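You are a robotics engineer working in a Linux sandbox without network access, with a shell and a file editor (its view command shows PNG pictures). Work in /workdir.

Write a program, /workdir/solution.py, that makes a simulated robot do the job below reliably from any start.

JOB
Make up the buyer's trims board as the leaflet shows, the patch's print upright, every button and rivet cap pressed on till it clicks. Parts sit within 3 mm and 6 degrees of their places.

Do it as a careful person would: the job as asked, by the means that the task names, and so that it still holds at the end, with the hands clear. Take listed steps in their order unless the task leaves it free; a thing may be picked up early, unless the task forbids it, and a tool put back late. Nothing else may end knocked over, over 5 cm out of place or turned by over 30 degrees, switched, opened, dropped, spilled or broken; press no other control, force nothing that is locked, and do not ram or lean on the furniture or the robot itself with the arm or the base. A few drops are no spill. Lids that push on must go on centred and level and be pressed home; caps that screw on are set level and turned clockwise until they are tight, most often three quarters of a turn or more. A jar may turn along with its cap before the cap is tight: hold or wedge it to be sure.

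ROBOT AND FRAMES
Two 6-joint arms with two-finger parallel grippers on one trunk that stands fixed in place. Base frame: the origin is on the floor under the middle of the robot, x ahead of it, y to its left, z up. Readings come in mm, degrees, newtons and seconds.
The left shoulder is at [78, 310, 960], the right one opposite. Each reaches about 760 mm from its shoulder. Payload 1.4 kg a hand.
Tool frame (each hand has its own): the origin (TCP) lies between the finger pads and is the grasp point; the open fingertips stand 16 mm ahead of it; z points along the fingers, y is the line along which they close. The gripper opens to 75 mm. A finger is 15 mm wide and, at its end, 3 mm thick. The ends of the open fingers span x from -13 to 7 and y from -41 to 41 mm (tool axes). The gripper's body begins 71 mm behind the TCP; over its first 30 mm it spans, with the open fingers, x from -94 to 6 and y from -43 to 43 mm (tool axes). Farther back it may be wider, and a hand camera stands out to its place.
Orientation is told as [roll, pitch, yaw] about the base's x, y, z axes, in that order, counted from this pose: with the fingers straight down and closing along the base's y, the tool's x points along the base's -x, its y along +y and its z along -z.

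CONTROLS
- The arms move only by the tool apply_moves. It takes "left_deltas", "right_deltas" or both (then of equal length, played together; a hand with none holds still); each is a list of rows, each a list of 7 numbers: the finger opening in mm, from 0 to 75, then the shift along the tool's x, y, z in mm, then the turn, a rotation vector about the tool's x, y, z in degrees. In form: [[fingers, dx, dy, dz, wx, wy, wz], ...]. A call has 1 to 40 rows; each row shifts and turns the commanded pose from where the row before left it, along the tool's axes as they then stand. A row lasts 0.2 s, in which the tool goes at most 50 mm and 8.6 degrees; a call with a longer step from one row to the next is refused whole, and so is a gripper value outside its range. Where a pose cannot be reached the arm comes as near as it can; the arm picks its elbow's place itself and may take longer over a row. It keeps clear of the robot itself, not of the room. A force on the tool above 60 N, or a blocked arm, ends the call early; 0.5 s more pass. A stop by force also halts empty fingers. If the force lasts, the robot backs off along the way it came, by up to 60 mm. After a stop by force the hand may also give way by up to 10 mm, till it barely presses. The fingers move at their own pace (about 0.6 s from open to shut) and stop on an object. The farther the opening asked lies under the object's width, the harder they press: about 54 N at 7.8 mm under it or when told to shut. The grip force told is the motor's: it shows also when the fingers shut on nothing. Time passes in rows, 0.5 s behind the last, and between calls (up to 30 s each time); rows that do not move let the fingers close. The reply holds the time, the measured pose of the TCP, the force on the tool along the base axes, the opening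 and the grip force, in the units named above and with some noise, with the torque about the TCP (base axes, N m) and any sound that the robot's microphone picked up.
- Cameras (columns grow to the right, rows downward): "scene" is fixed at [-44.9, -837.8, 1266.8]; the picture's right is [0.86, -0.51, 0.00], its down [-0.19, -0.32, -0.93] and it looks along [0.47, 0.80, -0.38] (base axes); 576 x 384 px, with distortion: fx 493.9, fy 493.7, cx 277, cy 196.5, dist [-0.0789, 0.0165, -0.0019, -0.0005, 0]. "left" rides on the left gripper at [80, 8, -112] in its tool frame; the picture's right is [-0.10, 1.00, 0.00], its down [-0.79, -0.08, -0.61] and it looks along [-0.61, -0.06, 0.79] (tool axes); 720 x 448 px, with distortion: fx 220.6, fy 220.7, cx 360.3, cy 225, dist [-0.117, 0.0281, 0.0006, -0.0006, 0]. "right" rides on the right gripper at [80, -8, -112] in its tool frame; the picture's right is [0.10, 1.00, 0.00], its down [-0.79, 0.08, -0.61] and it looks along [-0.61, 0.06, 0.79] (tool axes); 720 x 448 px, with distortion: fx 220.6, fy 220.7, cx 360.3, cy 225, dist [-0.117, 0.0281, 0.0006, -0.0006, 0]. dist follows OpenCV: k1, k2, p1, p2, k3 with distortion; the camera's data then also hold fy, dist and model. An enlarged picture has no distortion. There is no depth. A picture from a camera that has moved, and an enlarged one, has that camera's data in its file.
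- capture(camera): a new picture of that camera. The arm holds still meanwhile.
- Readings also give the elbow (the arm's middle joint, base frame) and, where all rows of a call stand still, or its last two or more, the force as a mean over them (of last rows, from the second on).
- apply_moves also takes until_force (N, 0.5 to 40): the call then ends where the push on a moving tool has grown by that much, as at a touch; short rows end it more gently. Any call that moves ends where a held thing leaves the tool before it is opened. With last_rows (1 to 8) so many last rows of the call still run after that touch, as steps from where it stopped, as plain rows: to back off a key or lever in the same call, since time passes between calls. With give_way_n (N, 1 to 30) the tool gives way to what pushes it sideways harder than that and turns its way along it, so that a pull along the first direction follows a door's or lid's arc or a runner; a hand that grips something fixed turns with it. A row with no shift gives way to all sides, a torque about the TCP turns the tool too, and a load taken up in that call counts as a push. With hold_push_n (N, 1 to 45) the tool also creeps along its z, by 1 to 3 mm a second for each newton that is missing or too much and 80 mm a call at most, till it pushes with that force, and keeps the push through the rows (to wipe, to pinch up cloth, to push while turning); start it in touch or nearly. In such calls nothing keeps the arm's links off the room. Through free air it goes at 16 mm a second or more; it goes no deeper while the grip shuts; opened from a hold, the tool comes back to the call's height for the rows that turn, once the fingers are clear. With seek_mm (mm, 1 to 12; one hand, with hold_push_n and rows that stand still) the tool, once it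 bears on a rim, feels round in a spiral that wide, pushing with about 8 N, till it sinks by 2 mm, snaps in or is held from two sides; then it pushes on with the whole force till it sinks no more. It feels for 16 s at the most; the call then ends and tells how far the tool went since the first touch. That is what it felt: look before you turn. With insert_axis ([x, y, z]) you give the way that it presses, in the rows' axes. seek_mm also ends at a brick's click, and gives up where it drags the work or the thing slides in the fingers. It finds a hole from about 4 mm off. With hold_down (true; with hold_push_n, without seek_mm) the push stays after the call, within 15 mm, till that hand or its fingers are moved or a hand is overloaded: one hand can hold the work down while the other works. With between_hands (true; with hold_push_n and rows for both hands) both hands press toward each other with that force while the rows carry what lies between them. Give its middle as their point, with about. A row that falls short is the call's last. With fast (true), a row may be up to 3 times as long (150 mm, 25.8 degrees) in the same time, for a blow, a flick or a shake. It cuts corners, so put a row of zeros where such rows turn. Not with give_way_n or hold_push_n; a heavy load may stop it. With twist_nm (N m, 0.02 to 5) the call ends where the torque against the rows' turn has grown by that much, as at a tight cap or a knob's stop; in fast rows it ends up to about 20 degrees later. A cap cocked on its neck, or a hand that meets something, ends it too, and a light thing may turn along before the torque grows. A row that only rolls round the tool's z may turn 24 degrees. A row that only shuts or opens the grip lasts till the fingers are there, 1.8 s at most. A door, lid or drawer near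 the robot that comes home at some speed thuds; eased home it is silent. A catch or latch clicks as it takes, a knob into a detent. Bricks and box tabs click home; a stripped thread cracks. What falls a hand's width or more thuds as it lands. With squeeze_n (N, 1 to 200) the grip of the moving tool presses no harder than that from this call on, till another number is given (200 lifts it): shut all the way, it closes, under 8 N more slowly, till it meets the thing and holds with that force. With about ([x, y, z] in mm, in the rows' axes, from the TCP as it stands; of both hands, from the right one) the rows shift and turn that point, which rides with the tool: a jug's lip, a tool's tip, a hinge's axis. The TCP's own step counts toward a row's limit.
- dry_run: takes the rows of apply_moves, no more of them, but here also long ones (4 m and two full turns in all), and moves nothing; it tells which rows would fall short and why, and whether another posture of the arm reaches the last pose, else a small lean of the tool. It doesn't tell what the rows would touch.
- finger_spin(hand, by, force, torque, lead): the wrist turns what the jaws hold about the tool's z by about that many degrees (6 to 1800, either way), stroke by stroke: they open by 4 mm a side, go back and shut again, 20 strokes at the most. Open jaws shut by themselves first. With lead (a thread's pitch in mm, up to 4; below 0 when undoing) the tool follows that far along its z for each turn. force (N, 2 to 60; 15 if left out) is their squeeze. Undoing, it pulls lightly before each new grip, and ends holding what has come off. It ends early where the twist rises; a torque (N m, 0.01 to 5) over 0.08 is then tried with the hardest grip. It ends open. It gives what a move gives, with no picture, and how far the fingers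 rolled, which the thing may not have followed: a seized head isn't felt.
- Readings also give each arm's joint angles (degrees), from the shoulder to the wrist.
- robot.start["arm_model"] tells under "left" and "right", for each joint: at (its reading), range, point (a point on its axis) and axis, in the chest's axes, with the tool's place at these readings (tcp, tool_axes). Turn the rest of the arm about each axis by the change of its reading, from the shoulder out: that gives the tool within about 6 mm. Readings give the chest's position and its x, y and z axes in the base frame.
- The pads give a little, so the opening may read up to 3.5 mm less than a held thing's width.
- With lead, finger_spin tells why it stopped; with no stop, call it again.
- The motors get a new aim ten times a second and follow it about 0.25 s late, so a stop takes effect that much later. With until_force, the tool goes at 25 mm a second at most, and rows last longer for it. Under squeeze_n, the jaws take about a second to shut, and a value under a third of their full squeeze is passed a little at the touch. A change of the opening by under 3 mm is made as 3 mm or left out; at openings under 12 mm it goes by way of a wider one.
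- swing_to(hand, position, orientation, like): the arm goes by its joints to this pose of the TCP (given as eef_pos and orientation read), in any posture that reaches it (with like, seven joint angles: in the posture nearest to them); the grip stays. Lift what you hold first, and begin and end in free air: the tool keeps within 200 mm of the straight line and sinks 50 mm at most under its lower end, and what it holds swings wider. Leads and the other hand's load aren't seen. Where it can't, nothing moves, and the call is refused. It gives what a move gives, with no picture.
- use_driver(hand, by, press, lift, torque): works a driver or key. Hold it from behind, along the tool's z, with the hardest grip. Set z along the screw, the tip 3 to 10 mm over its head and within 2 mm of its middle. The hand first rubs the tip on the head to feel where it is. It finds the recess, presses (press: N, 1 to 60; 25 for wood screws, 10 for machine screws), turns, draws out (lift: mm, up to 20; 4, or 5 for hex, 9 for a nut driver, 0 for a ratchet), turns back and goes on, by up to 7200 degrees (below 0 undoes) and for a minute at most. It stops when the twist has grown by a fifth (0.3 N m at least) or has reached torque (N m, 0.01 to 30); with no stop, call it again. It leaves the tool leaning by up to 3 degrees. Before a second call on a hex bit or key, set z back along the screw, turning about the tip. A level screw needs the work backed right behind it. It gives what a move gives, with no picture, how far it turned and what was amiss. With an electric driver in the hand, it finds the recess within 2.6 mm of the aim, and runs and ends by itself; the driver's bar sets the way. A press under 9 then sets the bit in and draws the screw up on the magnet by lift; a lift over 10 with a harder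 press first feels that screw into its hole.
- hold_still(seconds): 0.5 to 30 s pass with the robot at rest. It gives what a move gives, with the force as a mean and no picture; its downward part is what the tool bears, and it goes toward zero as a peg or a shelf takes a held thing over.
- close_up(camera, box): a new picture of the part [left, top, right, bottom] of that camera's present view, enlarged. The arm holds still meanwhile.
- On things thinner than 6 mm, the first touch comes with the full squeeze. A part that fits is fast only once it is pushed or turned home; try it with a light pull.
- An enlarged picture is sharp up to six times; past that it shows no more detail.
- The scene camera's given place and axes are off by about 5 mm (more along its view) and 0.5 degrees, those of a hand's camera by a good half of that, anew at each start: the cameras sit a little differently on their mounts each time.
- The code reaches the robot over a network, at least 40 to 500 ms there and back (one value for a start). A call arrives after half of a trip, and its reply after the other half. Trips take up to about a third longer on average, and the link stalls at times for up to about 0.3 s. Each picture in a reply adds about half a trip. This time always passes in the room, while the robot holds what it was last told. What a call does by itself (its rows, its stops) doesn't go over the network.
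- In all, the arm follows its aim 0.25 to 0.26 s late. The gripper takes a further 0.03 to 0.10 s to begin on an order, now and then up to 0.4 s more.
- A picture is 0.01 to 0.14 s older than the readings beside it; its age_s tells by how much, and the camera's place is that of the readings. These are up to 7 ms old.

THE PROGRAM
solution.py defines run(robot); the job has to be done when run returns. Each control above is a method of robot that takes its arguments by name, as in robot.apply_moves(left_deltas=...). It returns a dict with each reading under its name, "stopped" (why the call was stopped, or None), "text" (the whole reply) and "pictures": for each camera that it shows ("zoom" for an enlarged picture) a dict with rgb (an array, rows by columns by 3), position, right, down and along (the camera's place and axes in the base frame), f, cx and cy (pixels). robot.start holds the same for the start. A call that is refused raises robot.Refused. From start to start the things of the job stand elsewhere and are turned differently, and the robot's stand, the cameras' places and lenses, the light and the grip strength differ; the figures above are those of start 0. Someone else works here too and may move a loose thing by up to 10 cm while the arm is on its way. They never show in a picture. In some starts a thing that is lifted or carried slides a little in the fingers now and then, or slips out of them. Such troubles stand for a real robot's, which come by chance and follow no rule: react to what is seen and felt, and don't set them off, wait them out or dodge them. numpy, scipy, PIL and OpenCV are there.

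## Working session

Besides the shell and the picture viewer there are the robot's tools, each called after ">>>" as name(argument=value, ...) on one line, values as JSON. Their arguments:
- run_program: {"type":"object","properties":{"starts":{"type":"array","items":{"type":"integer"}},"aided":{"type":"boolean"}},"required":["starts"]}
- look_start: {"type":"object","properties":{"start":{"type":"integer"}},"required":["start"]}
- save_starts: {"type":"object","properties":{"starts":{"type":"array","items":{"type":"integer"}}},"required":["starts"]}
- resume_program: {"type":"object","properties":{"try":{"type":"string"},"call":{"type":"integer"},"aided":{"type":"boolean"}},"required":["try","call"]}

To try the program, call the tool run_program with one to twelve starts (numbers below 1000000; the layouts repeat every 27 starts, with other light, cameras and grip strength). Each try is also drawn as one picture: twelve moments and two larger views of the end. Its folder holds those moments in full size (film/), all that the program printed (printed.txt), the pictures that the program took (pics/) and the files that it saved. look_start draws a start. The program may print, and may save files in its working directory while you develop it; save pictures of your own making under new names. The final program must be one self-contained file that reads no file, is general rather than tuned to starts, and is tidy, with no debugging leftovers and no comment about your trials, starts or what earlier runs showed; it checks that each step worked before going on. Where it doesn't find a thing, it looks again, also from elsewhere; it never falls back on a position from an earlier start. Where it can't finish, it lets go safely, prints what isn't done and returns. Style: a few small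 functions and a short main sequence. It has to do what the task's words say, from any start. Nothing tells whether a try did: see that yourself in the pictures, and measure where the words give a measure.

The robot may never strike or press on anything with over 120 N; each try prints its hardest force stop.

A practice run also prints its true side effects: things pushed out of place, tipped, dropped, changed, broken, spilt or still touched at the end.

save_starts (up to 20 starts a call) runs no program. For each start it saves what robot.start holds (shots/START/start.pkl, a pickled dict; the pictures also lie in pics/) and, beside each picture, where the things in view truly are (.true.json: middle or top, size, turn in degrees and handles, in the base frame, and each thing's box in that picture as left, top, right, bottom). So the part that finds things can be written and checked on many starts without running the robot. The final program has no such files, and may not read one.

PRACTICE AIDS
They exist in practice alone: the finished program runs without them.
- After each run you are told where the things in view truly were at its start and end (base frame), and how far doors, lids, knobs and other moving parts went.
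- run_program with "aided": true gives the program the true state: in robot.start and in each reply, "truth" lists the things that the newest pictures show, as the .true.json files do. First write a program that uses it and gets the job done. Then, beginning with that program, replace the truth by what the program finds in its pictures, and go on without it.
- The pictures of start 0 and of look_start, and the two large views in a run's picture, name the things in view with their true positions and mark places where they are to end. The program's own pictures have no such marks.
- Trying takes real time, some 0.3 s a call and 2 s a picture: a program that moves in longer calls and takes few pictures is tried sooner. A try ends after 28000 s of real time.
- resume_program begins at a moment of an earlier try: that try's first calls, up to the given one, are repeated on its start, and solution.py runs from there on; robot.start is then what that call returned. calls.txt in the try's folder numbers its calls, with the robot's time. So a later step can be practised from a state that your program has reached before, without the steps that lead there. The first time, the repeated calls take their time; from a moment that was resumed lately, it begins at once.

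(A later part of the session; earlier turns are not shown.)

```bash
cd /workdir && cat src/a_*.py src/b_*.py src/c_*.py
```

```text
"""Makes up the trims board: samples over the pins, then buttons, spools and rivet caps.

The arms read their poses only roughly, so every fine move is measured in the hand's own
camera: outlines of known shape are fitted to the picture, both of what the hand holds and
of where it is to go. Poses are 4 x 4 matrices; lengths are in mm and angles in degrees.
"""
import contextlib
import copy
import functools
import itertools

import cv2
import numpy as np
from scipy.ndimage import median_filter
from scipy.spatial.transform import Rotation

UP = np.array([0.0, 0.0, 1.0])


class Trouble(Exception):
    """A step did not work."""


class Lost(Exception):
    """The job cannot go on."""


# ---------------------------------------------------------------- geometry

def turn(vector):
    return Rotation.from_rotvec(np.radians(vector)).as_matrix()


def turn_of(matrix):
    return np.degrees(Rotation.from_matrix(matrix[:3, :3]).as_rotvec())


def pose(place=(0, 0, 0), yaw=0.0, axes=None):
    result = np.eye(4)
    result[:3, :3] = turn(UP * yaw) if axes is None else axes
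    result[:3, 3] = place
    return result


def inverse(frame):
    return np.linalg.inv(frame)


def carry(frame, points):
    return np.asarray(points, float) @ frame[:3, :3].T + frame[:3, 3]


def shifted(frame, by):
    return pose(by) @ frame


def part_of(step, share):
    return pose(step[:3, 3] * share, axes=turn(turn_of(step) * share))


def yaw_of(frame):
    return np.degrees(np.arctan2(-frame[0, 1], frame[1, 1]))


def slope_of(frame):
    return np.degrees(np.arccos(np.clip(frame[2, 2], -1, 1)))


def levelled(frame):
    return pose(frame[:3, 3], yaw_of(frame))


def length(vector):
    return np.linalg.norm(vector, axis=-1)


def unit(vector):
    return vector / np.maximum(length(vector), 1e-9)[..., None]


def rectangle(width, height, x=0.0, y=0.0):
    return np.array([(-1, -1), (1, -1), (1, 1), (-1, 1)]) * (width / 2, height / 2) + (x, y)


def circle(radius, count, x=0.0, y=0.0):
    angles = np.linspace(0, 2 * np.pi, count, endpoint=False)
    return np.c_[np.cos(angles), np.sin(angles)] * radius + (x, y)


def at_height(points, z):
    points = np.asarray(points, float)
    return np.concatenate([points, np.full(points.shape[:-1] + (1,), float(z))], -1)


# ---------------------------------------------------------------- what the things look like

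def tone(rgb):
    """Brightness and two hue coordinates, which shade and shadow change little."""
    rgb = np.asarray(rgb, np.float32) + 10
    total = rgb.sum(-1)
    red, green, blue = np.moveaxis(rgb, -1, 0)
    return np.stack([np.log(total), (red - green) / total, (green - blue) / total], -1)


def likeness(tones, reference, spread):
    return 1 / (1 + (((tones - reference) / spread) ** 2).sum(-1) ** 2)


class Shape:
    """An outline of one main colour; the origin lies in its bottom face."""

    def __init__(self, name, outline, height, colour, spread):
        self.name, self.outline, self.height = name, np.asarray(outline, float), height
        self.tone, self.spread = tone(colour), np.array(spread, np.float32)
        self.radius = length(self.outline).max()
        self.width = np.ptp(self.outline, axis=0).min()
        self.limp, self.tilt_slack, self.firm_part = False, 5.0, self


class Slab(Shape):
    """A flat thing. Insets are outlines of other colours on its top; marks tell its ends apart."""
    round, stitched, least_match, squeeze, grip_point = False, False, 0.0, 25, UP * 2

    def __init__(self, name, outline, height, colour, spread, insets=(), marks=()):
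        super().__init__(name, outline, height, colour, spread)
        self.marks, self.level = np.array(marks, float), height
        self.cloud = np.vstack([at_height(outline, 0), at_height(outline, height)])
        edges = []
        for polygon in [self.outline] + [inset[::-1] for inset in insets]:
            outer = polygon is self.outline
            for a, b in zip(polygon, np.roll(polygon, -1, 0)):
                count = max(1, int(length(b - a) / (2.5 if outer else 1.5)))
                edges += [(*(a + (b - a) * k / (count + 1)), *unit(b - a), outer) for k in range(1, count + 1)]
        edges = np.array(edges)
        self.points = at_height(edges[:, :2], height)
        self.tangents = at_height(edges[:, 2:4], 0)
        self.outer = edges[:, 4] > 0

    def contour(self, eye):
        """The edges seen from eye: points, the feet of side faces under them, and tangents."""
        side_seen = ((eye - self.points) * np.cross(self.tangents, UP)).sum(1) > 0
        return self.points, self.points - np.outer(side_seen & self.outer, UP * self.height), self.tangents


class Turned(Shape):
    """A round thing, given from the top down by convex profiles of (radius, height) pairs."""
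    round, least_match, squeeze, holes, grip_yaws = True, 0.12, 45, np.zeros((1, 3)), (0, 50, -50)

    def __init__(self, name, profiles, grip_height, colour, spread):
        radius, height = np.vstack(profiles).max(0)
        super().__init__(name, circle(radius, 24), height, colour, spread)
        self.bodies = [np.vstack([at_height(circle(r, 90), z) for r, z in profile]) for profile in profiles]
        tall = height > 2 * radius
        self.cloud, self.level = np.vstack(self.bodies[:1] if tall else self.bodies), height - 1
        self.grip_point, self.tilt_slack = UP * grip_height, 5.0 if tall else 0.01

    def contour(self, eye):
        def flattened(points):
            return np.float32((points - eye) @ np.c_[across, np.cross(across, sight)] / ((points - eye) @ sight)[:, None])

        sight = unit(UP * self.level - eye)
        across = unit(np.cross(sight, [0.01, 0.02, 1]))
        nearer, edges = [], []
        for body in self.bodies:
            hull = body[cv2.convexHull(flattened(body), returnPoints=False).ravel()]
            hull = np.vstack([hull, hull[:1]])
            way = np.r_[0, np.cumsum(length(np.diff(flattened(hull), axis=0)))]
            stops = np.linspace(0, way[-1], 72, endpoint=False)
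            rim = np.stack([np.interp(stops, way, column) for column in hull.T], 1)
            seen = [all(cv2.pointPolygonTest(other, point.tolist(), False) < 0 for other in nearer) for point in flattened(rim)]
            edges.append(np.c_[rim, unit(np.roll(rim, -1, 0) - np.roll(rim, 1, 0))][seen])
            nearer.append(flattened(hull))
        edges = np.vstack(edges)
        return edges[:, :3], edges[:, :3], edges[:, 3:]


class Handle:
    """Something firm on a stand, by which the fingers can slide it."""
    round, limp, squeeze = False, False, 18

    def __init__(self, grip_point, width, grip_yaws):
        self.grip_point, self.width, self.grip_yaws = np.array(grip_point, float), width, grip_yaws
        self.height = grip_point[2] + 4


def sample(name, outline, colour, spread, holes, marks=()):
    shape = Slab(name, outline, 4, colour, spread, [circle(3.72, 12, x, y) for x, y in holes], marks)
    shape.holes, shape.stitched, shape.least_match = at_height(holes, 0), True, 0.33
    shape.grip_yaws = (90, -90) if np.ptp(shape.outline[:, 0]) == shape.width else (0, 180)
    return shape


def hem_of(shape, start):
    """The end of a limp sample that stays flat while the fingers arch its middle."""
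    hem, keep = copy.copy(shape), shape.points[:, 1] > start
    hem.points, hem.tangents, hem.outer = shape.points[keep], shape.tangents[keep], shape.outer[keep]
    return hem


SWATCHES = [(-64, 60), (-64, 24), (-64, -12), (-64, -48), (70, -6), (70, -54)]
BOARD = Slab("trims board", rectangle(242, 176), 0, (175, 167, 142), (0.45, 0.035, 0.05),
             [rectangle(11.23, 17.23, x, y) for x, y in SWATCHES], SWATCHES)
REST = Slab("sample rest", rectangle(225, 190), 9, (130, 105, 75), (1.0, 0.045, 0.07))
TRAY = Slab("rivet board", rectangle(200, 180), 9, (130, 105, 75), (1.0, 0.045, 0.07))
FLY = sample("fly", rectangle(40, 150), (60, 76, 104), (0.8, 0.06, 0.08), [(0, 54), (0, 18), (0, -18), (0, -54)])
ZIP = sample("zip", rectangle(28, 150), (28, 30, 42), (0.6, 0.06, 0.09), [(0, 67), (0, -67)],
             [(x, y) for x in (-4.5, 4.5) for y in (46, 50, 54)])
PATCH = sample("patch", rectangle(75, 50), (145, 98, 58), (0.9, 0.05, 0.06), [(-28.5, 0), (28.5, 0)],
               [(side * x, y) for side in (-1, 1) for x in range(11, 18) for y in (2.5, 3.5, 4.5)])
POCKET = sample("pocket", [(0, -42), (28, -27), (28, 27), (-28, 27), (-28, -27)], (98, 120, 150),
                (0.7, 0.05, 0.07), [(-19, 18), (19, 18)])
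POCKET.limp, POCKET.grip_point, POCKET.firm_part = True, np.array([0, -10.5, 2]), hem_of(POCKET, 10)
PIN, CAPPED_PIN = (Handle((3, -6, height), 12, range(0, 360, 15)) for height in (5.5, 9.3))
BLOCK = Handle((62.5, -39, 15), 37, (0, 90, 180, 270))
BUTTON_PROFILE = [[(8.7, 10.9)], [(8.65, 10.85), (9.5, 10.1)], [(9.45, 10), (9.5, 6.6), (5, 0)]]
GOLD = Turned("gold button", BUTTON_PROFILE, 8.3, (170, 140, 35), (0.9, 0.08, 0.12))
SILVER = Turned("silver button", BUTTON_PROFILE, 8.3, (155, 160, 160), (0.9, 0.04, 0.05))
BLACK = Turned("black button", BUTTON_PROFILE, 8.3, (45, 47, 50), (0.9, 0.05, 0.06))
RED = Turned("red button", BUTTON_PROFILE, 8.3, (165, 45, 40), (0.9, 0.2, 0.08))
CAP = Turned("rivet cap", [[(6, 0), (6, 5.7), (5.3, 6.5), (4, 7), (2.4, 8.2)]], 5.3, (165, 90, 45), (1.1, 0.12, 0.08))
SPOOL = Turned("spool", [[(13.5, 32.9), (13.5, 36)], [(12.5, 3), (12.5, 33)], [(13.5, 0), (13.5, 3)]], 28,
               (215, 220, 215), (0.6, 0.035, 0.04))


# ---------------------------------------------------------------- seeing

class View:
    """An enlarged picture and the pose of the camera that took it."""

    def __init__(self, picture, camera):
        self.rgb = cv2.GaussianBlur(np.float32(picture["rgb"]), (0, 0), 0.7)
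        self.focal, self.middle = picture["f"], np.array([picture["cx"], picture["cy"]])
        self.camera = camera
        self.free = np.ones(self.rgb.shape[:2], np.float32)

    def project(self, points):
        local = carry(inverse(self.camera), points)
        return self.focal * local[..., :2] / np.maximum(local[..., 2:], 1) + self.middle

    def colours(self, pixels):
        return cv2.remap(self.rgb, np.float32(pixels), None, cv2.INTER_LINEAR, borderMode=cv2.BORDER_REPLICATE)

    def shows(self, pixels):
        return cv2.remap(self.free, np.float32(pixels), None, cv2.INTER_NEAREST) > 0

    def without(self, hulls):
        """The same view, leaving out what lies behind the hull of each set of points."""
        result = copy.copy(self)
        result.free = self.free.copy()
        for points in hulls:
            cv2.fillConvexPoly(result.free, cv2.convexHull(np.int32(self.project(points).clip(-9000, 9000))), 0)
        return result


def edge_field(tones, shown, blur):
    """Strength and direction of the edges in a top view, as two channels of doubled angle."""
    scaled = cv2.GaussianBlur(tones / np.float32([0.25, 0.04, 0.05]), (0, 0), 0.6)
    dy, dx = np.gradient(scaled, axis=(0, 1))
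    xx, yy, xy = (dx * dx).sum(-1), (dy * dy).sum(-1), (dx * dy).sum(-1)
    weight = cv2.erode(np.float32(shown), np.ones((3, 3))) / (xx + yy + 0.12)
    return [cv2.GaussianBlur(part * weight, (0, 0), blur) * blur for part in (xx - yy, 2 * xy)]


def search(view, shape, guess, reach, twist, count=1):
    """Level poses near the guess where edges and colour suit the shape, the best first."""
    cell = np.clip(shape.width / 16, 0.8, 4)
    band = min(shape.width / 4, 14) / cell
    eye = view.camera[:3, 3] - guess[:3, 3]
    slant = np.outer(shape.level - shape.cloud[:, 2], eye[:2] / max(eye[2] - shape.level, 40))
    half = int((shape.radius + length(slant).max()) / cell + band + 2)
    steps = np.arange(-int(reach / cell) - half, int(reach / cell) + half + 1) * cell
    grid = np.stack(np.meshgrid(steps, steps), -1)
    pixels = view.project(at_height(grid, shape.level) + guess[:3, 3])
    tones, shown = tone(view.colours(pixels)), view.shows(pixels)
    like = np.float32(np.where(shown, likeness(tones, shape.tone, shape.spread * 1.6), 0.5))
    field = edge_field(tones, shown, band / 3)
    stride = np.degrees(band * cell / shape.radius) * 0.7
    turns = 0 if shape.round else int(twist / stride)
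    best, best_yaw = np.zeros(like.shape), np.zeros(like.shape)
    for yaw in yaw_of(guess) + np.arange(-turns, turns + 1) * stride:
        inside = np.zeros((2 * half + 1,) * 2, np.uint8)
        corners = ((shape.cloud @ turn(UP * yaw).T)[:, :2] + slant) / cell + half
        cv2.fillConvexPoly(inside, cv2.convexHull(np.int32(corners * 16)), 1, shift=4)
        inner, outer = ((side > 0) & (cv2.distanceTransform(side, cv2.DIST_L2, 3) <= band)
                        for side in (inside, 1 - inside))
        within, around = (cv2.filter2D(like, -1, np.float32(side / side.sum())) for side in (inner, outer))
        dy, dx = np.gradient(cv2.GaussianBlur(np.float32(inside), (0, 0), 0.8))
        edges = sum(cv2.filter2D(part, -1, kernel / (dx * dx + dy * dy).sum())
                    for part, kernel in zip(field, (dx * dx - dy * dy, 2 * dx * dy)))
        score = within * (edges + within - around)
        best_yaw[score > best] = yaw
        best = np.maximum(best, score)
    best[length(grid) > reach] = 0
    found = []
    while len(found) < count and best.max() > 0.1:
        peak = np.unravel_index(best.argmax(), best.shape)
        found.append(pose(guess[:3, 3] + at_height(grid[peak], 0), best_yaw[peak]))
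        best[length(grid - grid[peak]) < shape.width * 0.8] = 0
    return found


def steepness(lines, step):
    return length(np.gradient(lines, axis=1)) / min(step, 1.5)


def slab_edges(shape, upper, lower, seen, step, band):
    """Scores the places along the lines where the slab's own colour ends, and their sharpness."""
    own = np.median(tone(upper[seen, :band]), axis=(0, 1)) if seen.any() else shape.tone
    before = np.float32([[1] * band + [0] * (band + 1)]) / band
    within = cv2.filter2D(likeness(tone(upper), own, shape.spread), -1, before)
    beyond = cv2.filter2D(likeness(tone(lower), own, shape.spread), -1, before[:, ::-1])
    sharp = sum(np.log1p((steepness(lines, step) / (2 + 0.04 * lines.mean(-1))) ** 2) for lines in (upper, lower))
    return (within - beyond) / 2 + np.tanh(sharp / 4) * (within - beyond / 2), sharp


def glossy_edges(lines, step):
    """Scores crisp steps whatever their colours, and passes over the soft rims of highlights."""
    sharp = steepness(lines, step)
    crisp = sharp / (0.7 + cv2.GaussianBlur(sharp, (0, 1), 5 / step))
    return np.tanh((crisp - 0.8).clip(0)), sharp


def common_shift(score, normals, offsets, span):
    """The one shift of the whole contour that scores best, as its part along each normal."""
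    steps = offsets[abs(offsets) <= span]
    shifts = np.stack(np.meshgrid(steps, steps), -1).reshape(-1, 2)
    parts = shifts[length(shifts) <= span] @ normals.T
    columns = np.int32((parts - offsets[0]) / (offsets[1] - offsets[0]) + 0.5)
    return parts[score[np.arange(len(score)), columns].sum(1).argmax()]


def find_edges(view, shape, frame, reach):
    """For each contour point in sight: the point, the edge nearest to it, its normal, and if one is there."""
    points, feet, tangents = shape.contour(carry(inverse(frame), view.camera[:3, 3]))
    pixels = view.project(carry(frame, points))
    along = unit(view.project(carry(frame, points + 0.1 * tangents)) - pixels)
    normals = np.c_[-along[:, 1], along[:, 0]]
    side = ((view.project(carry(frame, feet)) - pixels) * normals).sum(1)
    scale = view.focal / length(frame[:3, 3] - view.camera[:3, 3])
    span = max(reach * scale, 2.0)
    step = max(0.5, span / (40 if shape.round else 16))
    band = int(max(0.6 * span, 1.1 * scale, 2.0) / step)
    half = int(span / step) + band
    offsets = np.arange(-half, half + 1) * step
    upper = pixels[:, None] + offsets[:, None] * normals[:, None]
    lower = upper + (side[:, None] * normals)[:, None]
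    shown = view.shows(upper) & view.shows(lower)
    seen = shown[:, abs(offsets) <= max(2.0, step)].all(1)
    if shape.round:
        score, sharp = glossy_edges(view.colours(lower), step)
        remoteness = (offsets - common_shift(score * shown, normals, offsets, span)[:, None]) / 2.5
    else:
        lines = np.array([view.colours(upper), view.colours(lower)])
        if shape.stitched:
            lines[:, shape.outer] = median_filter(lines[:, shape.outer], (1, 1, int(1.2 * scale / step) * 2 + 1, 1), mode="nearest")
        score, sharp = slab_edges(shape, *lines, seen, step, band)
        remoteness = offsets / span
    rows = np.arange(len(points))
    rough = ((score + 0.02) * np.exp(-0.5 * remoteness ** 2) * (abs(offsets) <= span)).argmax(1)
    peak = (sharp * (abs(offsets - offsets[rough, None]) <= 1.5)).argmax(1).clip(2, len(offsets) - 3)
    around = peak[:, None] + np.arange(-2, 3)
    weights = sharp[rows[:, None], around]
    weights = weights - 0.9 * weights.min(1, keepdims=True) + 1e-6
    offset = (offsets[around] * weights).sum(1) / weights.sum(1)
    there = (score[rows, rough] > 0.2) & shown[rows, peak]
    return points[seen], (pixels + offset[:, None] * normals)[seen], normals[seen], there[seen]


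def fit(view, shape, guess, frame, reach, slack):
    """Fits the contour to the view, starting at frame. Slack tells how far, in mm and degrees, the guess may be off.

    Returns the pose and the share of the contour in sight that lies on an edge.
    """
    count, firmness = 30, 1 / np.r_[slack[:3], np.radians(slack[3:])] ** 2
    for span in np.geomspace(reach, 0.7, 3 + int(2 * np.log2(reach))):
        contour, pixels, normals, there = find_edges(view, shape, frame, span)
        count = max(count, 0.7 * len(contour))
        for tolerance in span * np.array([1, 0.6, 0.35, 0.25]):
            points = carry(frame, contour)
            expected = view.project(points)
            slope = np.stack([((view.project(points + 0.01 * axis) - expected) * normals).sum(1) * 100
                              for axis in np.eye(3)], 1)
            miss = ((pixels - expected) * normals).sum(1)
            weight = there / (1 + (miss / np.maximum(tolerance * length(slope), 0.7)) ** 2) ** 2
            slope = np.c_[slope, np.cross(points - frame[:3, 3], slope)]
            moved = np.r_[frame[:3, 3] - guess[:3, 3], np.radians(turn_of(frame @ inverse(guess)))]
            pull = firmness * max(len(weight) / 30, 1)
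            change = np.linalg.solve(slope.T @ (slope * weight[:, None]) + np.diag(pull), slope.T @ (weight * miss) - pull * moved)
            frame = pose(frame[:3, 3] + change[:3], axes=turn(np.degrees(change[3:])) @ frame[:3, :3])
    return frame, (weight > 0.15).sum() / max(len(weight), count)


def best_fit(view, shape, guess, reach, slack, covers=()):
    """Fits again from elsewhere and more widely till nearly all of the contour lies on edges. Covers ride on the shape."""
    best = guess, -1
    for widening, rise in ((1, 0), (1.7, None), (0.4, 0), (1, 3), (1, -3), (3, 0), (1, None)):
        start = best[0] if rise is None else shifted(guess, UP * rise)
        trial = fit(view.without(carry(start, points) for points in covers), shape, guess, start, min(reach * widening, 14), slack)
        plausible = abs(trial[0] - guess)[2, 3] < 1.5 * slack[2] + 5 and slope_of(inverse(guess) @ trial[0]) < 18
        if plausible and trial[1] > best[1] + 0.02 and colour_match(view, shape, trial[0]) >= shape.least_match:
            best = trial
        if best[1] > 0.87:
            break
    return best


def right_way_round(view, shape, frame):
    """The pose, or the pose turned by half, whichever puts the shape's marks on other colours."""
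    if shape.round or not len(shape.marks):
        return frame
    plain = np.median(view.colours(view.project(carry(frame, shape.points * (0.8, 0.8, 1)))[None]), axis=1)
    pixels = view.project(carry(frame, at_height([shape.marks, -shape.marks], shape.height)))
    shown = view.shows(pixels)
    unlike = (length(view.colours(pixels) - plain) * shown).sum(1) / np.maximum(shown.sum(1), 1)
    return frame if unlike[0] >= unlike[1] else frame @ pose(yaw=180)


def colour_match(view, shape, frame):
    """How much the top of the thing at this pose has its own colour, from 0 to 1."""
    top = np.vstack([at_height(shape.outline * share, shape.height) for share in (0.4, 0.6, 0.8)])
    return likeness(tone(view.colours(view.project(carry(frame, top))[None])), shape.tone, shape.spread * 1.6).mean()


def fingertip(view, tip, inside):
    """The direction in which the camera sees the end of the finger that covers the point inside."""
    (u, v), ahead = np.int32(view.project(inside)), view.project(tip + (1, 0, 0)) - view.project(tip)
    grey = view.rgb.max(-1)
    dark = grey < 0.75 * grey[v - 10:v + 11, u - 10:u + 11].max() + 0.25 * np.median(grey)
    labels = cv2.connectedComponents(cv2.morphologyEx(np.uint8(dark), cv2.MORPH_OPEN, np.ones((7, 7))))[1]
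    pixels = np.argwhere(labels == labels[v, u])[:, ::-1]
    reach = pixels @ unit(ahead)
    end = pixels[reach > reach.max() - 8].mean(0)
    return view.camera[:3, :3] @ unit(np.r_[end - view.middle, view.focal])
```

```bash
cd /workdir && cat src/d_*.py src/e_*.py
```

```text
# ---------------------------------------------------------------- the arms

LINKS = np.array([20, 264, 252.2, 74, 0, 0])
JOINT_AXES = np.eye(3)[[2, 1, 1, 1, 2, 0]]
JOINT_RANGES = np.array([(-145, 145), (-175, 27), (0, 170), (-70, 101), (-85, 85), (-117, 117)]).T
JOINT_STIFFNESS = np.array([80, 80, 80, 10, 10, 10]) * 1000 * np.radians(1) ** 2
FINGERS_DOWN = np.diag([-1.0, 1, -1])
WRIST_TO_TOOL = pose((166.3, 0, -44), axes=turn((0, 90, 0)))
TIP = np.array([6.0, 0, 15.5])
OPEN = 75.0
HAND_CORNERS = np.array([(x, side * y, z, 1) for side in (-1, 1)
                         for x, y, z in ((97, 25, -95), (97, 25, -129), (7, 50, -71), (-94, 50, -71), (0, 41, 16))]).T
PLATFORM = np.array([[172.0], [452.0], [865.0]])


def line(start, end, step):
    way = inverse(start) @ end
    count = int(max(length(way[:3, 3]) / step, length(turn_of(way)) / 8) + 0.999)
    return [start @ part_of(way, k / count) for k in range(1, count + 1)]


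def hand_axes(yaw, tilt):
    """The tool's axes with the fingers leaning forward and closing along a level line."""
    return turn(UP * yaw) @ turn((0, -tilt, 0)) @ FINGERS_DOWN


def camera_pose(picture):
    axes = Rotation.from_matrix(np.transpose([picture[key] for key in ("right", "down", "along")]))
    return pose(picture["position"], axes=axes.as_matrix())


class Arm:
    """One arm with its camera. `read` is the tool's pose by the motors, `tool` the same set level by the camera."""

    def __init__(self, robot, side):
        self.robot, self.side = robot, side
        self.base = np.add(robot.start["chest position"], (60, 300 if side == "left" else -300, 0))
        self.lens = robot.start["pictures"][side]
        self.clicked = False
        self.note(robot.start)
        self.mount = self.told_mount = inverse(self.read) @ camera_pose(self.lens)
        self.aim, self.lean, self.opening = self.read, np.eye(4), OPEN
        self.trail = np.zeros(6)
        self.load = self.held = None

    @property
    def tool(self):
        return self.read @ self.lean

    def listen(self, reply):
        self.clicked |= any(word in reply["text"].partition("heard")[2] for word in ("snap", "click"))
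        return reply

    def note(self, reply):
        angles = Rotation.from_euler("xyz", reply[self.side + "_orientation"], degrees=True)
        self.read = pose(reply[self.side + "_eef_pos"], axes=angles.as_matrix() @ FINGERS_DOWN)
        self.width, self.force = reply[self.side + "_grip_width"], np.array(reply[self.side + "_contact_force"])
        self.listen(reply)
        if reply["stopped"]:
            self.aim = self.read
            raise Trouble(f"the {self.side} arm {reply['stopped']}")

    def pose_at(self, joints):
        frame = pose(self.base)
        for angle, axis, link in zip(joints, JOINT_AXES, LINKS):
            frame = frame @ pose(axes=turn(axis * angle)) @ pose((link, 0, 0))
        return frame @ WRIST_TO_TOOL

    def joints_for(self, tool):
        """Joint angles for one or many tool poses, and the arm's stretch from shoulder to wrist."""
        wrist = tool @ inverse(WRIST_TO_TOOL)
        x, y, z = (wrist[..., :3, 3] - self.base).T
        swivel = np.arctan2(y, x)
        relative = Rotation.from_rotvec(np.multiply.outer(-swivel, UP)) * Rotation.from_matrix(wrist[..., :3, :3])
        pitch, wag, roll = relative.as_euler("YZX").T
        out, down = np.hypot(x, y) - LINKS[0] - LINKS[3] * np.cos(pitch), -z - LINKS[3] * np.sin(pitch)
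        stretch, (upper, fore) = np.hypot(out, down), LINKS[1:3]
        elbow = np.arccos(np.clip((stretch ** 2 - upper ** 2 - fore ** 2) / (2 * upper * fore), -1, 0.98))
        shoulder = np.arctan2(down, out) - np.arctan2(fore * np.sin(elbow), upper + fore * np.cos(elbow))
        return np.degrees([swivel, shoulder, elbow, pitch - shoulder - elbow, wag, roll]), stretch

    def leeway(self, tool):
        """About how many mm the poses lie inside the arm's range and clear of the robot's platform."""
        (_, shoulder, elbow, wrist, _, roll), stretch = self.joints_for(tool)
        clear = (abs(tool @ HAND_CORNERS)[:, :3] - PLATFORM).max(1).min(1)
        return np.min([clear, 508 - stretch, 3 * (26 - shoulder), 3 * (150 - elbow), 3 * (99 - wrist), 3 * (113 - abs(roll))], 0)

    def bearing(self, aim, force):
        """The command under which the soft joints exert this force at the given pose."""
        joints = self.joints_for(aim)[0]
        slopes = np.array([(self.pose_at(joints + step) - self.pose_at(joints - step))[:3, 3] for step in np.eye(6) / 2])
        return self.pose_at(joints + slopes @ force / JOINT_STIFFNESS)

    def follow(self, aims, rest=1):
        """Plays the commanded poses, one a row, as far as the joints allow."""
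        rows = []
        for goal in aims + [aims[-1] if aims else self.aim] * rest:
            goal = self.pose_at(self.joints_for(goal)[0].clip(*JOINT_RANGES))
            for aim in line(self.aim, goal, 45) or [goal]:
                step = inverse(self.aim) @ aim
                rows.append(np.r_[self.opening, step[:3, 3], turn_of(step)].tolist())
                self.aim = aim
        for first in range(0, len(rows), 40):
            self.note(self.robot.apply_moves(**{self.side + "_deltas": rows[first:first + 40]}))

    def check_reach(self, *aims):
        if self.leeway(np.array(aims)).min() < -6:
            raise Trouble(f"the {self.side} arm cannot reach there")

    def rise(self, height):
        free = shifted(self.aim, UP * min(height, 15))
        self.follow(line(self.aim, free, 3) + line(free, shifted(self.aim, UP * height), 12))

    def grip(self, opening, squeeze=200):
        self.opening = float(opening)
        rows = [[self.opening, 0, 0, 0, 0, 0, 0]] * 3
        self.note(self.robot.apply_moves(**{self.side + "_deltas": rows}, squeeze_n=squeeze))

    def travel(self, tool):
        aim = tool @ inverse(self.lean)
        angles = Rotation.from_matrix(aim[:3, :3] @ FINGERS_DOWN).as_euler("xyz", degrees=True)
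        try:
            reply = self.robot.swing_to(hand=self.side, position=aim[:3, 3].tolist(), orientation=angles.tolist())
        except self.robot.Refused:
            say('  no swing')
            return self.follow(line(self.aim, aim, 25))
        self.aim = aim
        self.note(reply)
        self.follow([])

    def come_down(self, tool, height=12.0):
        """Reaches the pose with every joint turning the same way each time, so that friction repeats."""
        aim = self.pose_at(self.joints_for(tool @ inverse(self.lean))[0] + self.trail)
        above = shifted(aim, UP * height)
        self.check_reach(aim, above)
        joints = self.joints_for(above)[0]
        ways = np.where(self.joints_for(aim)[0] - joints < -0.02, -1, 1)
        wound = self.pose_at(joints - 1.5 * ways)
        clear = shifted(self.aim, UP * max(above[2, 3] - self.aim[2, 3], 0))
        self.follow(line(self.aim, clear, 8) + line(clear, wound, 15) + [wound] * 2
                    + [self.pose_at(joints - part * ways) for part in (1, 0.5, 0)] + line(above, aim, 2), 2)

    def learn_trail(self, share):
        """Notes how far the joints have come to rest behind their command."""
        lag = self.joints_for(self.aim)[0] - self.joints_for(self.read)[0]
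        _dump_lag(self.side, lag)
        if abs(lag).max() > 4:
            raise Trouble(f"something is in the way of the {self.side} hand")
        self.trail += share * (lag.clip(-2, 2) - self.trail)

    def look(self, points):
        """An enlarged view of the points, with the gripper masked out."""
        lens = self.lens
        size = np.array(lens["rgb"].shape[1::-1])
        matrix = np.array([[lens["f"], 0, lens["cx"]], [0, lens.get("fy", lens["f"]), lens["cy"]], [0, 0, 1]])
        local = carry(inverse(self.tool @ self.mount), points)
        rays = at_height(np.clip(local[:, :2] / np.maximum(local[:, 2:], 1), -2, 2), 1)
        pixels = cv2.projectPoints(rays, np.zeros(3), np.zeros(3), matrix, lens.get("dist"))[0][:, 0].clip(0, size)
        half = np.maximum(np.ptp(pixels, axis=0) / 2, size / 12)
        middle = ((pixels.min(0) + pixels.max(0)) / 2).clip(half, size - half)
        box = np.r_[middle - half, middle + half].round().astype(int).tolist()
        picture = self.listen(self.robot.close_up(camera=self.side, box=box))["pictures"]["zoom"]
        self.read = camera_pose(picture) @ inverse(self.told_mount)
        return View(picture, self.tool @ self.mount).without(carry(self.tool, piece) for piece in self.gripper())

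    def gripper(self):
        """Convex pieces that enclose the fingers and the gripper's body, in the tool's frame."""
        sections = [(16, -5, 2.5), (-3, -21, 6), (-45, -60, 32), (-75, -95, 45)]
        pieces = [[(x, y, z) for x in (8, -95) for y in (-70, 70) for z in (-68, -130)]]
        for side in (-1, 1):
            rings = [[(x, side * (self.width / 2 + y), z) for x in (7, back) for y in (0, thick)]
                     for z, back, thick in sections]
            pieces += [low + high for low, high in zip(rings, rings[1:])]
        return pieces

    def level(self, frame):
        """Takes the thing's plane as level, corrects `tool` for it and returns the thing's corrected pose."""
        pivot = pose(self.tool[:3, 3])
        correction = pivot @ pose(axes=turn(np.degrees(np.cross(frame[:3, 2], UP)))) @ inverse(pivot)
        self.lean = inverse(self.read) @ correction @ self.tool
        return correction @ frame

    def calibrate(self):
        """Finds where the camera truly sits from the open fingertips, seen against changing backgrounds."""
        tips = [TIP + (0, side * (self.width / 2 + 2.15), 0) for side in (-1, 1)]
        brightest, errors = [0, 0], []
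        for yaw, tilt in zip((0, 14, -14, 7, -7, 25, -25, 35, -35), (2, 9, 16, 23, 30, 5, 12, 20, 27)):
            self.travel(pose(self.base + (230, 0, 20), axes=hand_axes(yaw, tilt)))
            planes = []
            for k, tip in enumerate(tips):
                view = self.look(carry(self.tool, [tip]))
                view.rgb = brightest[k] = np.maximum(view.rgb, brightest[k])
                view.camera = self.mount
                ray = fingertip(view, tip, tip * (0, 1.02, -0.5))
                planes.append(np.eye(3) - np.outer(ray, ray))
            offsets = np.concatenate([plane @ (tip - self.mount[:3, 3]) for plane, tip in zip(planes, tips)])
            error, miss = np.linalg.lstsq(np.vstack(planes), offsets, rcond=None)[:2]
            errors.append(error)
            say('calib', error, miss)
            if len(errors) > 3 and np.ptp(errors[-3:], axis=0).max() < 0.7 and miss[0] < 2 and length(error) < 18:
                self.mount = shifted(self.mount, error)
                return
        raise Trouble(f"the {self.side} fingertips were not found")


# ---------------------------------------------------------------- finding, taking and setting down

PAD = np.array([3.0, 0, 12.5])
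FINGER_END = np.array([(7.0, 0, 16), (-4, 0, 16)])
LIFT = 70.0
ARCH = 4.0


def surroundings(shape, frame, margin):
    outline = shape.outline + unit(shape.outline) * margin * 1.4
    return carry(frame, np.vstack([at_height(outline, z) for z in (0, shape.height)]))


def glance(arm, shape, frame, margin):
    view = arm.look(surroundings(shape, frame, margin + 3))
    if arm.load and arm.load is not shape:
        return view.without([surroundings(arm.load, arm.tool @ arm.held, 1)])
    return view


def candidates(arm, shape, guess, reach, twist, others):
    """Places where the thing may lie, each with a view that shows it well."""
    view = glance(arm, shape, guess, reach)
    if reach <= max(shape.width / 4, 10):
        yield guess, view
    for frame in search(view.without(others), shape, guess, max(reach, 8), twist, 5):
        yield frame, view if reach < shape.width else glance(arm, shape, frame, 15).without(others)


def locate(arm, shape, guess, reach, twist=8, covers=(), others=(), play=25.0):
    """The thing's pose, looked for within reach of the guess and turned from it by twist at most.

    Others are things that it might be taken for; play tells how far its height may be off.
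    """
    slack = (10, 10, play, 0.01, 0.01, 0.01) if shape.round else (30, 30, max(play, 6), 4, 4, 20)
    best, best_quality = None, 0.6
    for frame, view in candidates(arm, shape, guess, reach, twist, others):
        frame, quality = best_fit(view, shape, frame, min(reach, shape.width / 4, 12), slack, covers)
        if twist >= 90:
            frame, quality = best_fit(view, shape, right_way_round(view, shape, frame), 3, slack, covers)
        if quality > best_quality:
            best, best_quality = frame, quality
        if quality > 0.8:
            break
    if best is None:
        raise Trouble(f"the {shape.name} is not where it was expected")
    return best


def facing(arm, shape, frame):
    """A round thing counts as turned the way that the arm points."""
    x, y = (frame[:3, 3] - arm.base)[:2]
    return pose(frame[:3, 3], np.degrees(np.arctan2(y, x))) if shape.round else frame


def grip_on(shape, yaw, tilt):
    """The tool's pose in the frame of the thing that it grips."""
    axes = hand_axes(yaw, tilt)
    return pose(shape.grip_point - axes @ PAD, axes=axes)


def overhang(grip):
    """How far the fingertips reach below the thing that they grip."""
    return max(-carry(grip, FINGER_END)[:, 2].min(), 0)


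def home_in(arm, wanted, look, tolerance, points=(TIP,), height=12.0):
    """Comes down on the wanted pose, which look() sees anew each time, till the tool's points miss it by little."""
    trail = arm.trail.copy()
    for count in range(8):
        if length((wanted - arm.tool)[:2, 3]) > 20 and count:
            arm.rise(LIFT - 15)
            arm.travel(shifted(wanted, UP * (LIFT - 15)))
            wanted = look()
        arm.come_down(wanted, height)
        wanted = look()
        miss = length((carry(inverse(wanted) @ arm.tool, points) - points) / tolerance).max()
        say('  miss', (carry(inverse(wanted) @ arm.tool, points) - points)[0], round(miss, 2))
        arm.learn_trail(max(0.9 / (count + 1), 0.4) if miss < 5 else 0.9)
        if miss < 1 + count / 5:
            return wanted
    arm.trail = trail
    raise Trouble(f"the {arm.side} hand does not come to rest where it should")


def check_load(arm):
    """Measures anew how the load sits in the fingers."""
    shape, frame = arm.load, arm.tool @ arm.held
    sideways, twist = (0.6, 0.01) if shape.round else (3, 5)
    slack = (sideways, sideways, 3, shape.tilt_slack, shape.tilt_slack, twist)
    frame, quality = best_fit(glance(arm, shape, frame, 6), shape.firm_part, frame, 3, slack)
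    say(f'  held q{quality:.2f}', (inverse(arm.held) @ inverse(arm.tool) @ frame)[:3, 3], turn_of(inverse(arm.held) @ inverse(arm.tool) @ frame).round(1) if shape.tilt_slack > 1 else '', arm.width)
    if quality < 0.5 or arm.width < shape.width - 7:
        raise Trouble(f"the {shape.name} does not sit well in the fingers")
    arm.held = inverse(arm.tool) @ frame


def pinch(arm, shape):
    """Shuts the fingers on a limp thing just so far that it arches a little."""
    asked = wanted = shape.width - 1.2
    for _ in range(5):
        arm.grip(asked + 4, shape.squeeze)
        arm.grip(asked, shape.squeeze)
        say('  pinch', round(asked, 1), arm.width)
        if abs(arm.width - wanted) < 0.75:
            return
        asked += (wanted - arm.width) / 2


def close_on(arm, shape, frame, grip, look):
    """Grips the thing, over which the hand already hovers. look(frame) sees its pose anew."""
    def wanted(height):
        nonlocal frame
        frame = facing(arm, shape, look(frame))
        return shifted(frame @ grip, UP * height)

    clear = shape.height - shape.grip_point[2] + 12
    tips = [PAD + (0, side * shape.width / 2, 0) for side in (-1, 1)]
    arm.grip(min(shape.width + 16, OPEN))
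    above = home_in(arm, shifted(facing(arm, shape, frame) @ grip, UP * clear), lambda: wanted(clear), 3, tips)
    home_in(arm, shifted(above, -UP * clear), lambda: wanted(0), (1.8, 2.2, 1.2), tips, clear + 10)
    before = arm.read
    arm.rise(3)
    if shape.limp:
        pinch(arm, shape)
    else:
        arm.grip(0, shape.squeeze)
    say('  gripped', (arm.read - before)[:3, 3], arm.width)
    return frame


def take(arm, shape, frame, grip, play):
    frame = close_on(arm, shape, frame, grip, lambda guess: locate(arm, shape, guess, 8, play=play))
    if arm.width < shape.width - 7:
        raise Trouble(f"the fingers missed the {shape.name}")
    place = carry(inverse(arm.tool), frame[:3, 3] + UP * ARCH * shape.limp)
    arm.load, arm.held = shape, pose(place * (1, 0, 1), axes=grip[:3, :3].T)
    arm.rise(LIFT)


def lower_onto(arm, seat, look, peg):
    """Lowers the load till its holes are over the pegs of the seat, whose pose look() sees anew.

    The camera judges distance worst, so further tries aim a little nearer and farther.
    """
    def above(seat):
        return shifted(facing(arm, shape, seat), UP * (peg + 2.5) + ahead * nudge) @ inverse(arm.held)

    shape, ahead = arm.load, unit(np.cross(arm.tool[:3, 1], UP))
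    check_load(arm)
    for nudge in (0, 0, 1.2, -1.2):
        wanted = home_in(arm, above(seat), lambda: above(look()), (0.9, 0.9, 2), carry(arm.held, shape.holes))
        sink = peg + 3 - overhang(inverse(arm.held))
        arm.come_down(shifted(wanted, -UP * sink), sink + 12)
        if arm.clicked:
            return
        seat = look()
        check_load(arm)
        miss = carry(inverse(seat) @ arm.tool @ arm.held, shape.holes) - shape.holes
        say('  lowered', miss[sorted({0, len(miss) - 1})].ravel(), round(overhang(inverse(arm.held)), 1), arm.clicked or '')
        if arm.clicked or miss[:, 2].max() < peg - min(1.8, sink - 4.5) and length(miss[:, :2]).max() < 2.2:
            return
    raise Trouble(f"the {shape.name} does not go over its pins")


def push_home(arm, forces):
    """Presses straight down where the hand rests, harder and harder till a click is heard."""
    rest = arm.aim
    with contextlib.suppress(Trouble):
        for force in itertools.takewhile(lambda _: not arm.clicked, forces):
            arm.follow(line(arm.aim, arm.bearing(rest, -UP * force), 4), 2)
            say('  push', force, arm.force, arm.read[:3, 3])
    if arm.aim is not rest:
        arm.follow(line(arm.aim, rest, 6))


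def touch_down(arm, tool):
    """Lowers the hand, from a little above the pose, till it bears on something."""
    arm.come_down(shifted(tool, UP * 18))
    free_lag = (arm.read - arm.aim)[2, 3]
    for _ in range(14):
        arm.follow(line(arm.aim, shifted(arm.aim, -UP * 4), 2))
        if (arm.read - arm.aim)[2, 3] > free_lag + 4:
            return


def let_go(arm):
    width, arm.load = max(arm.width, arm.load.width), None
    arm.grip(width + 3)
    arm.grip(min(width + 10, OPEN))
    arm.rise(45)
```

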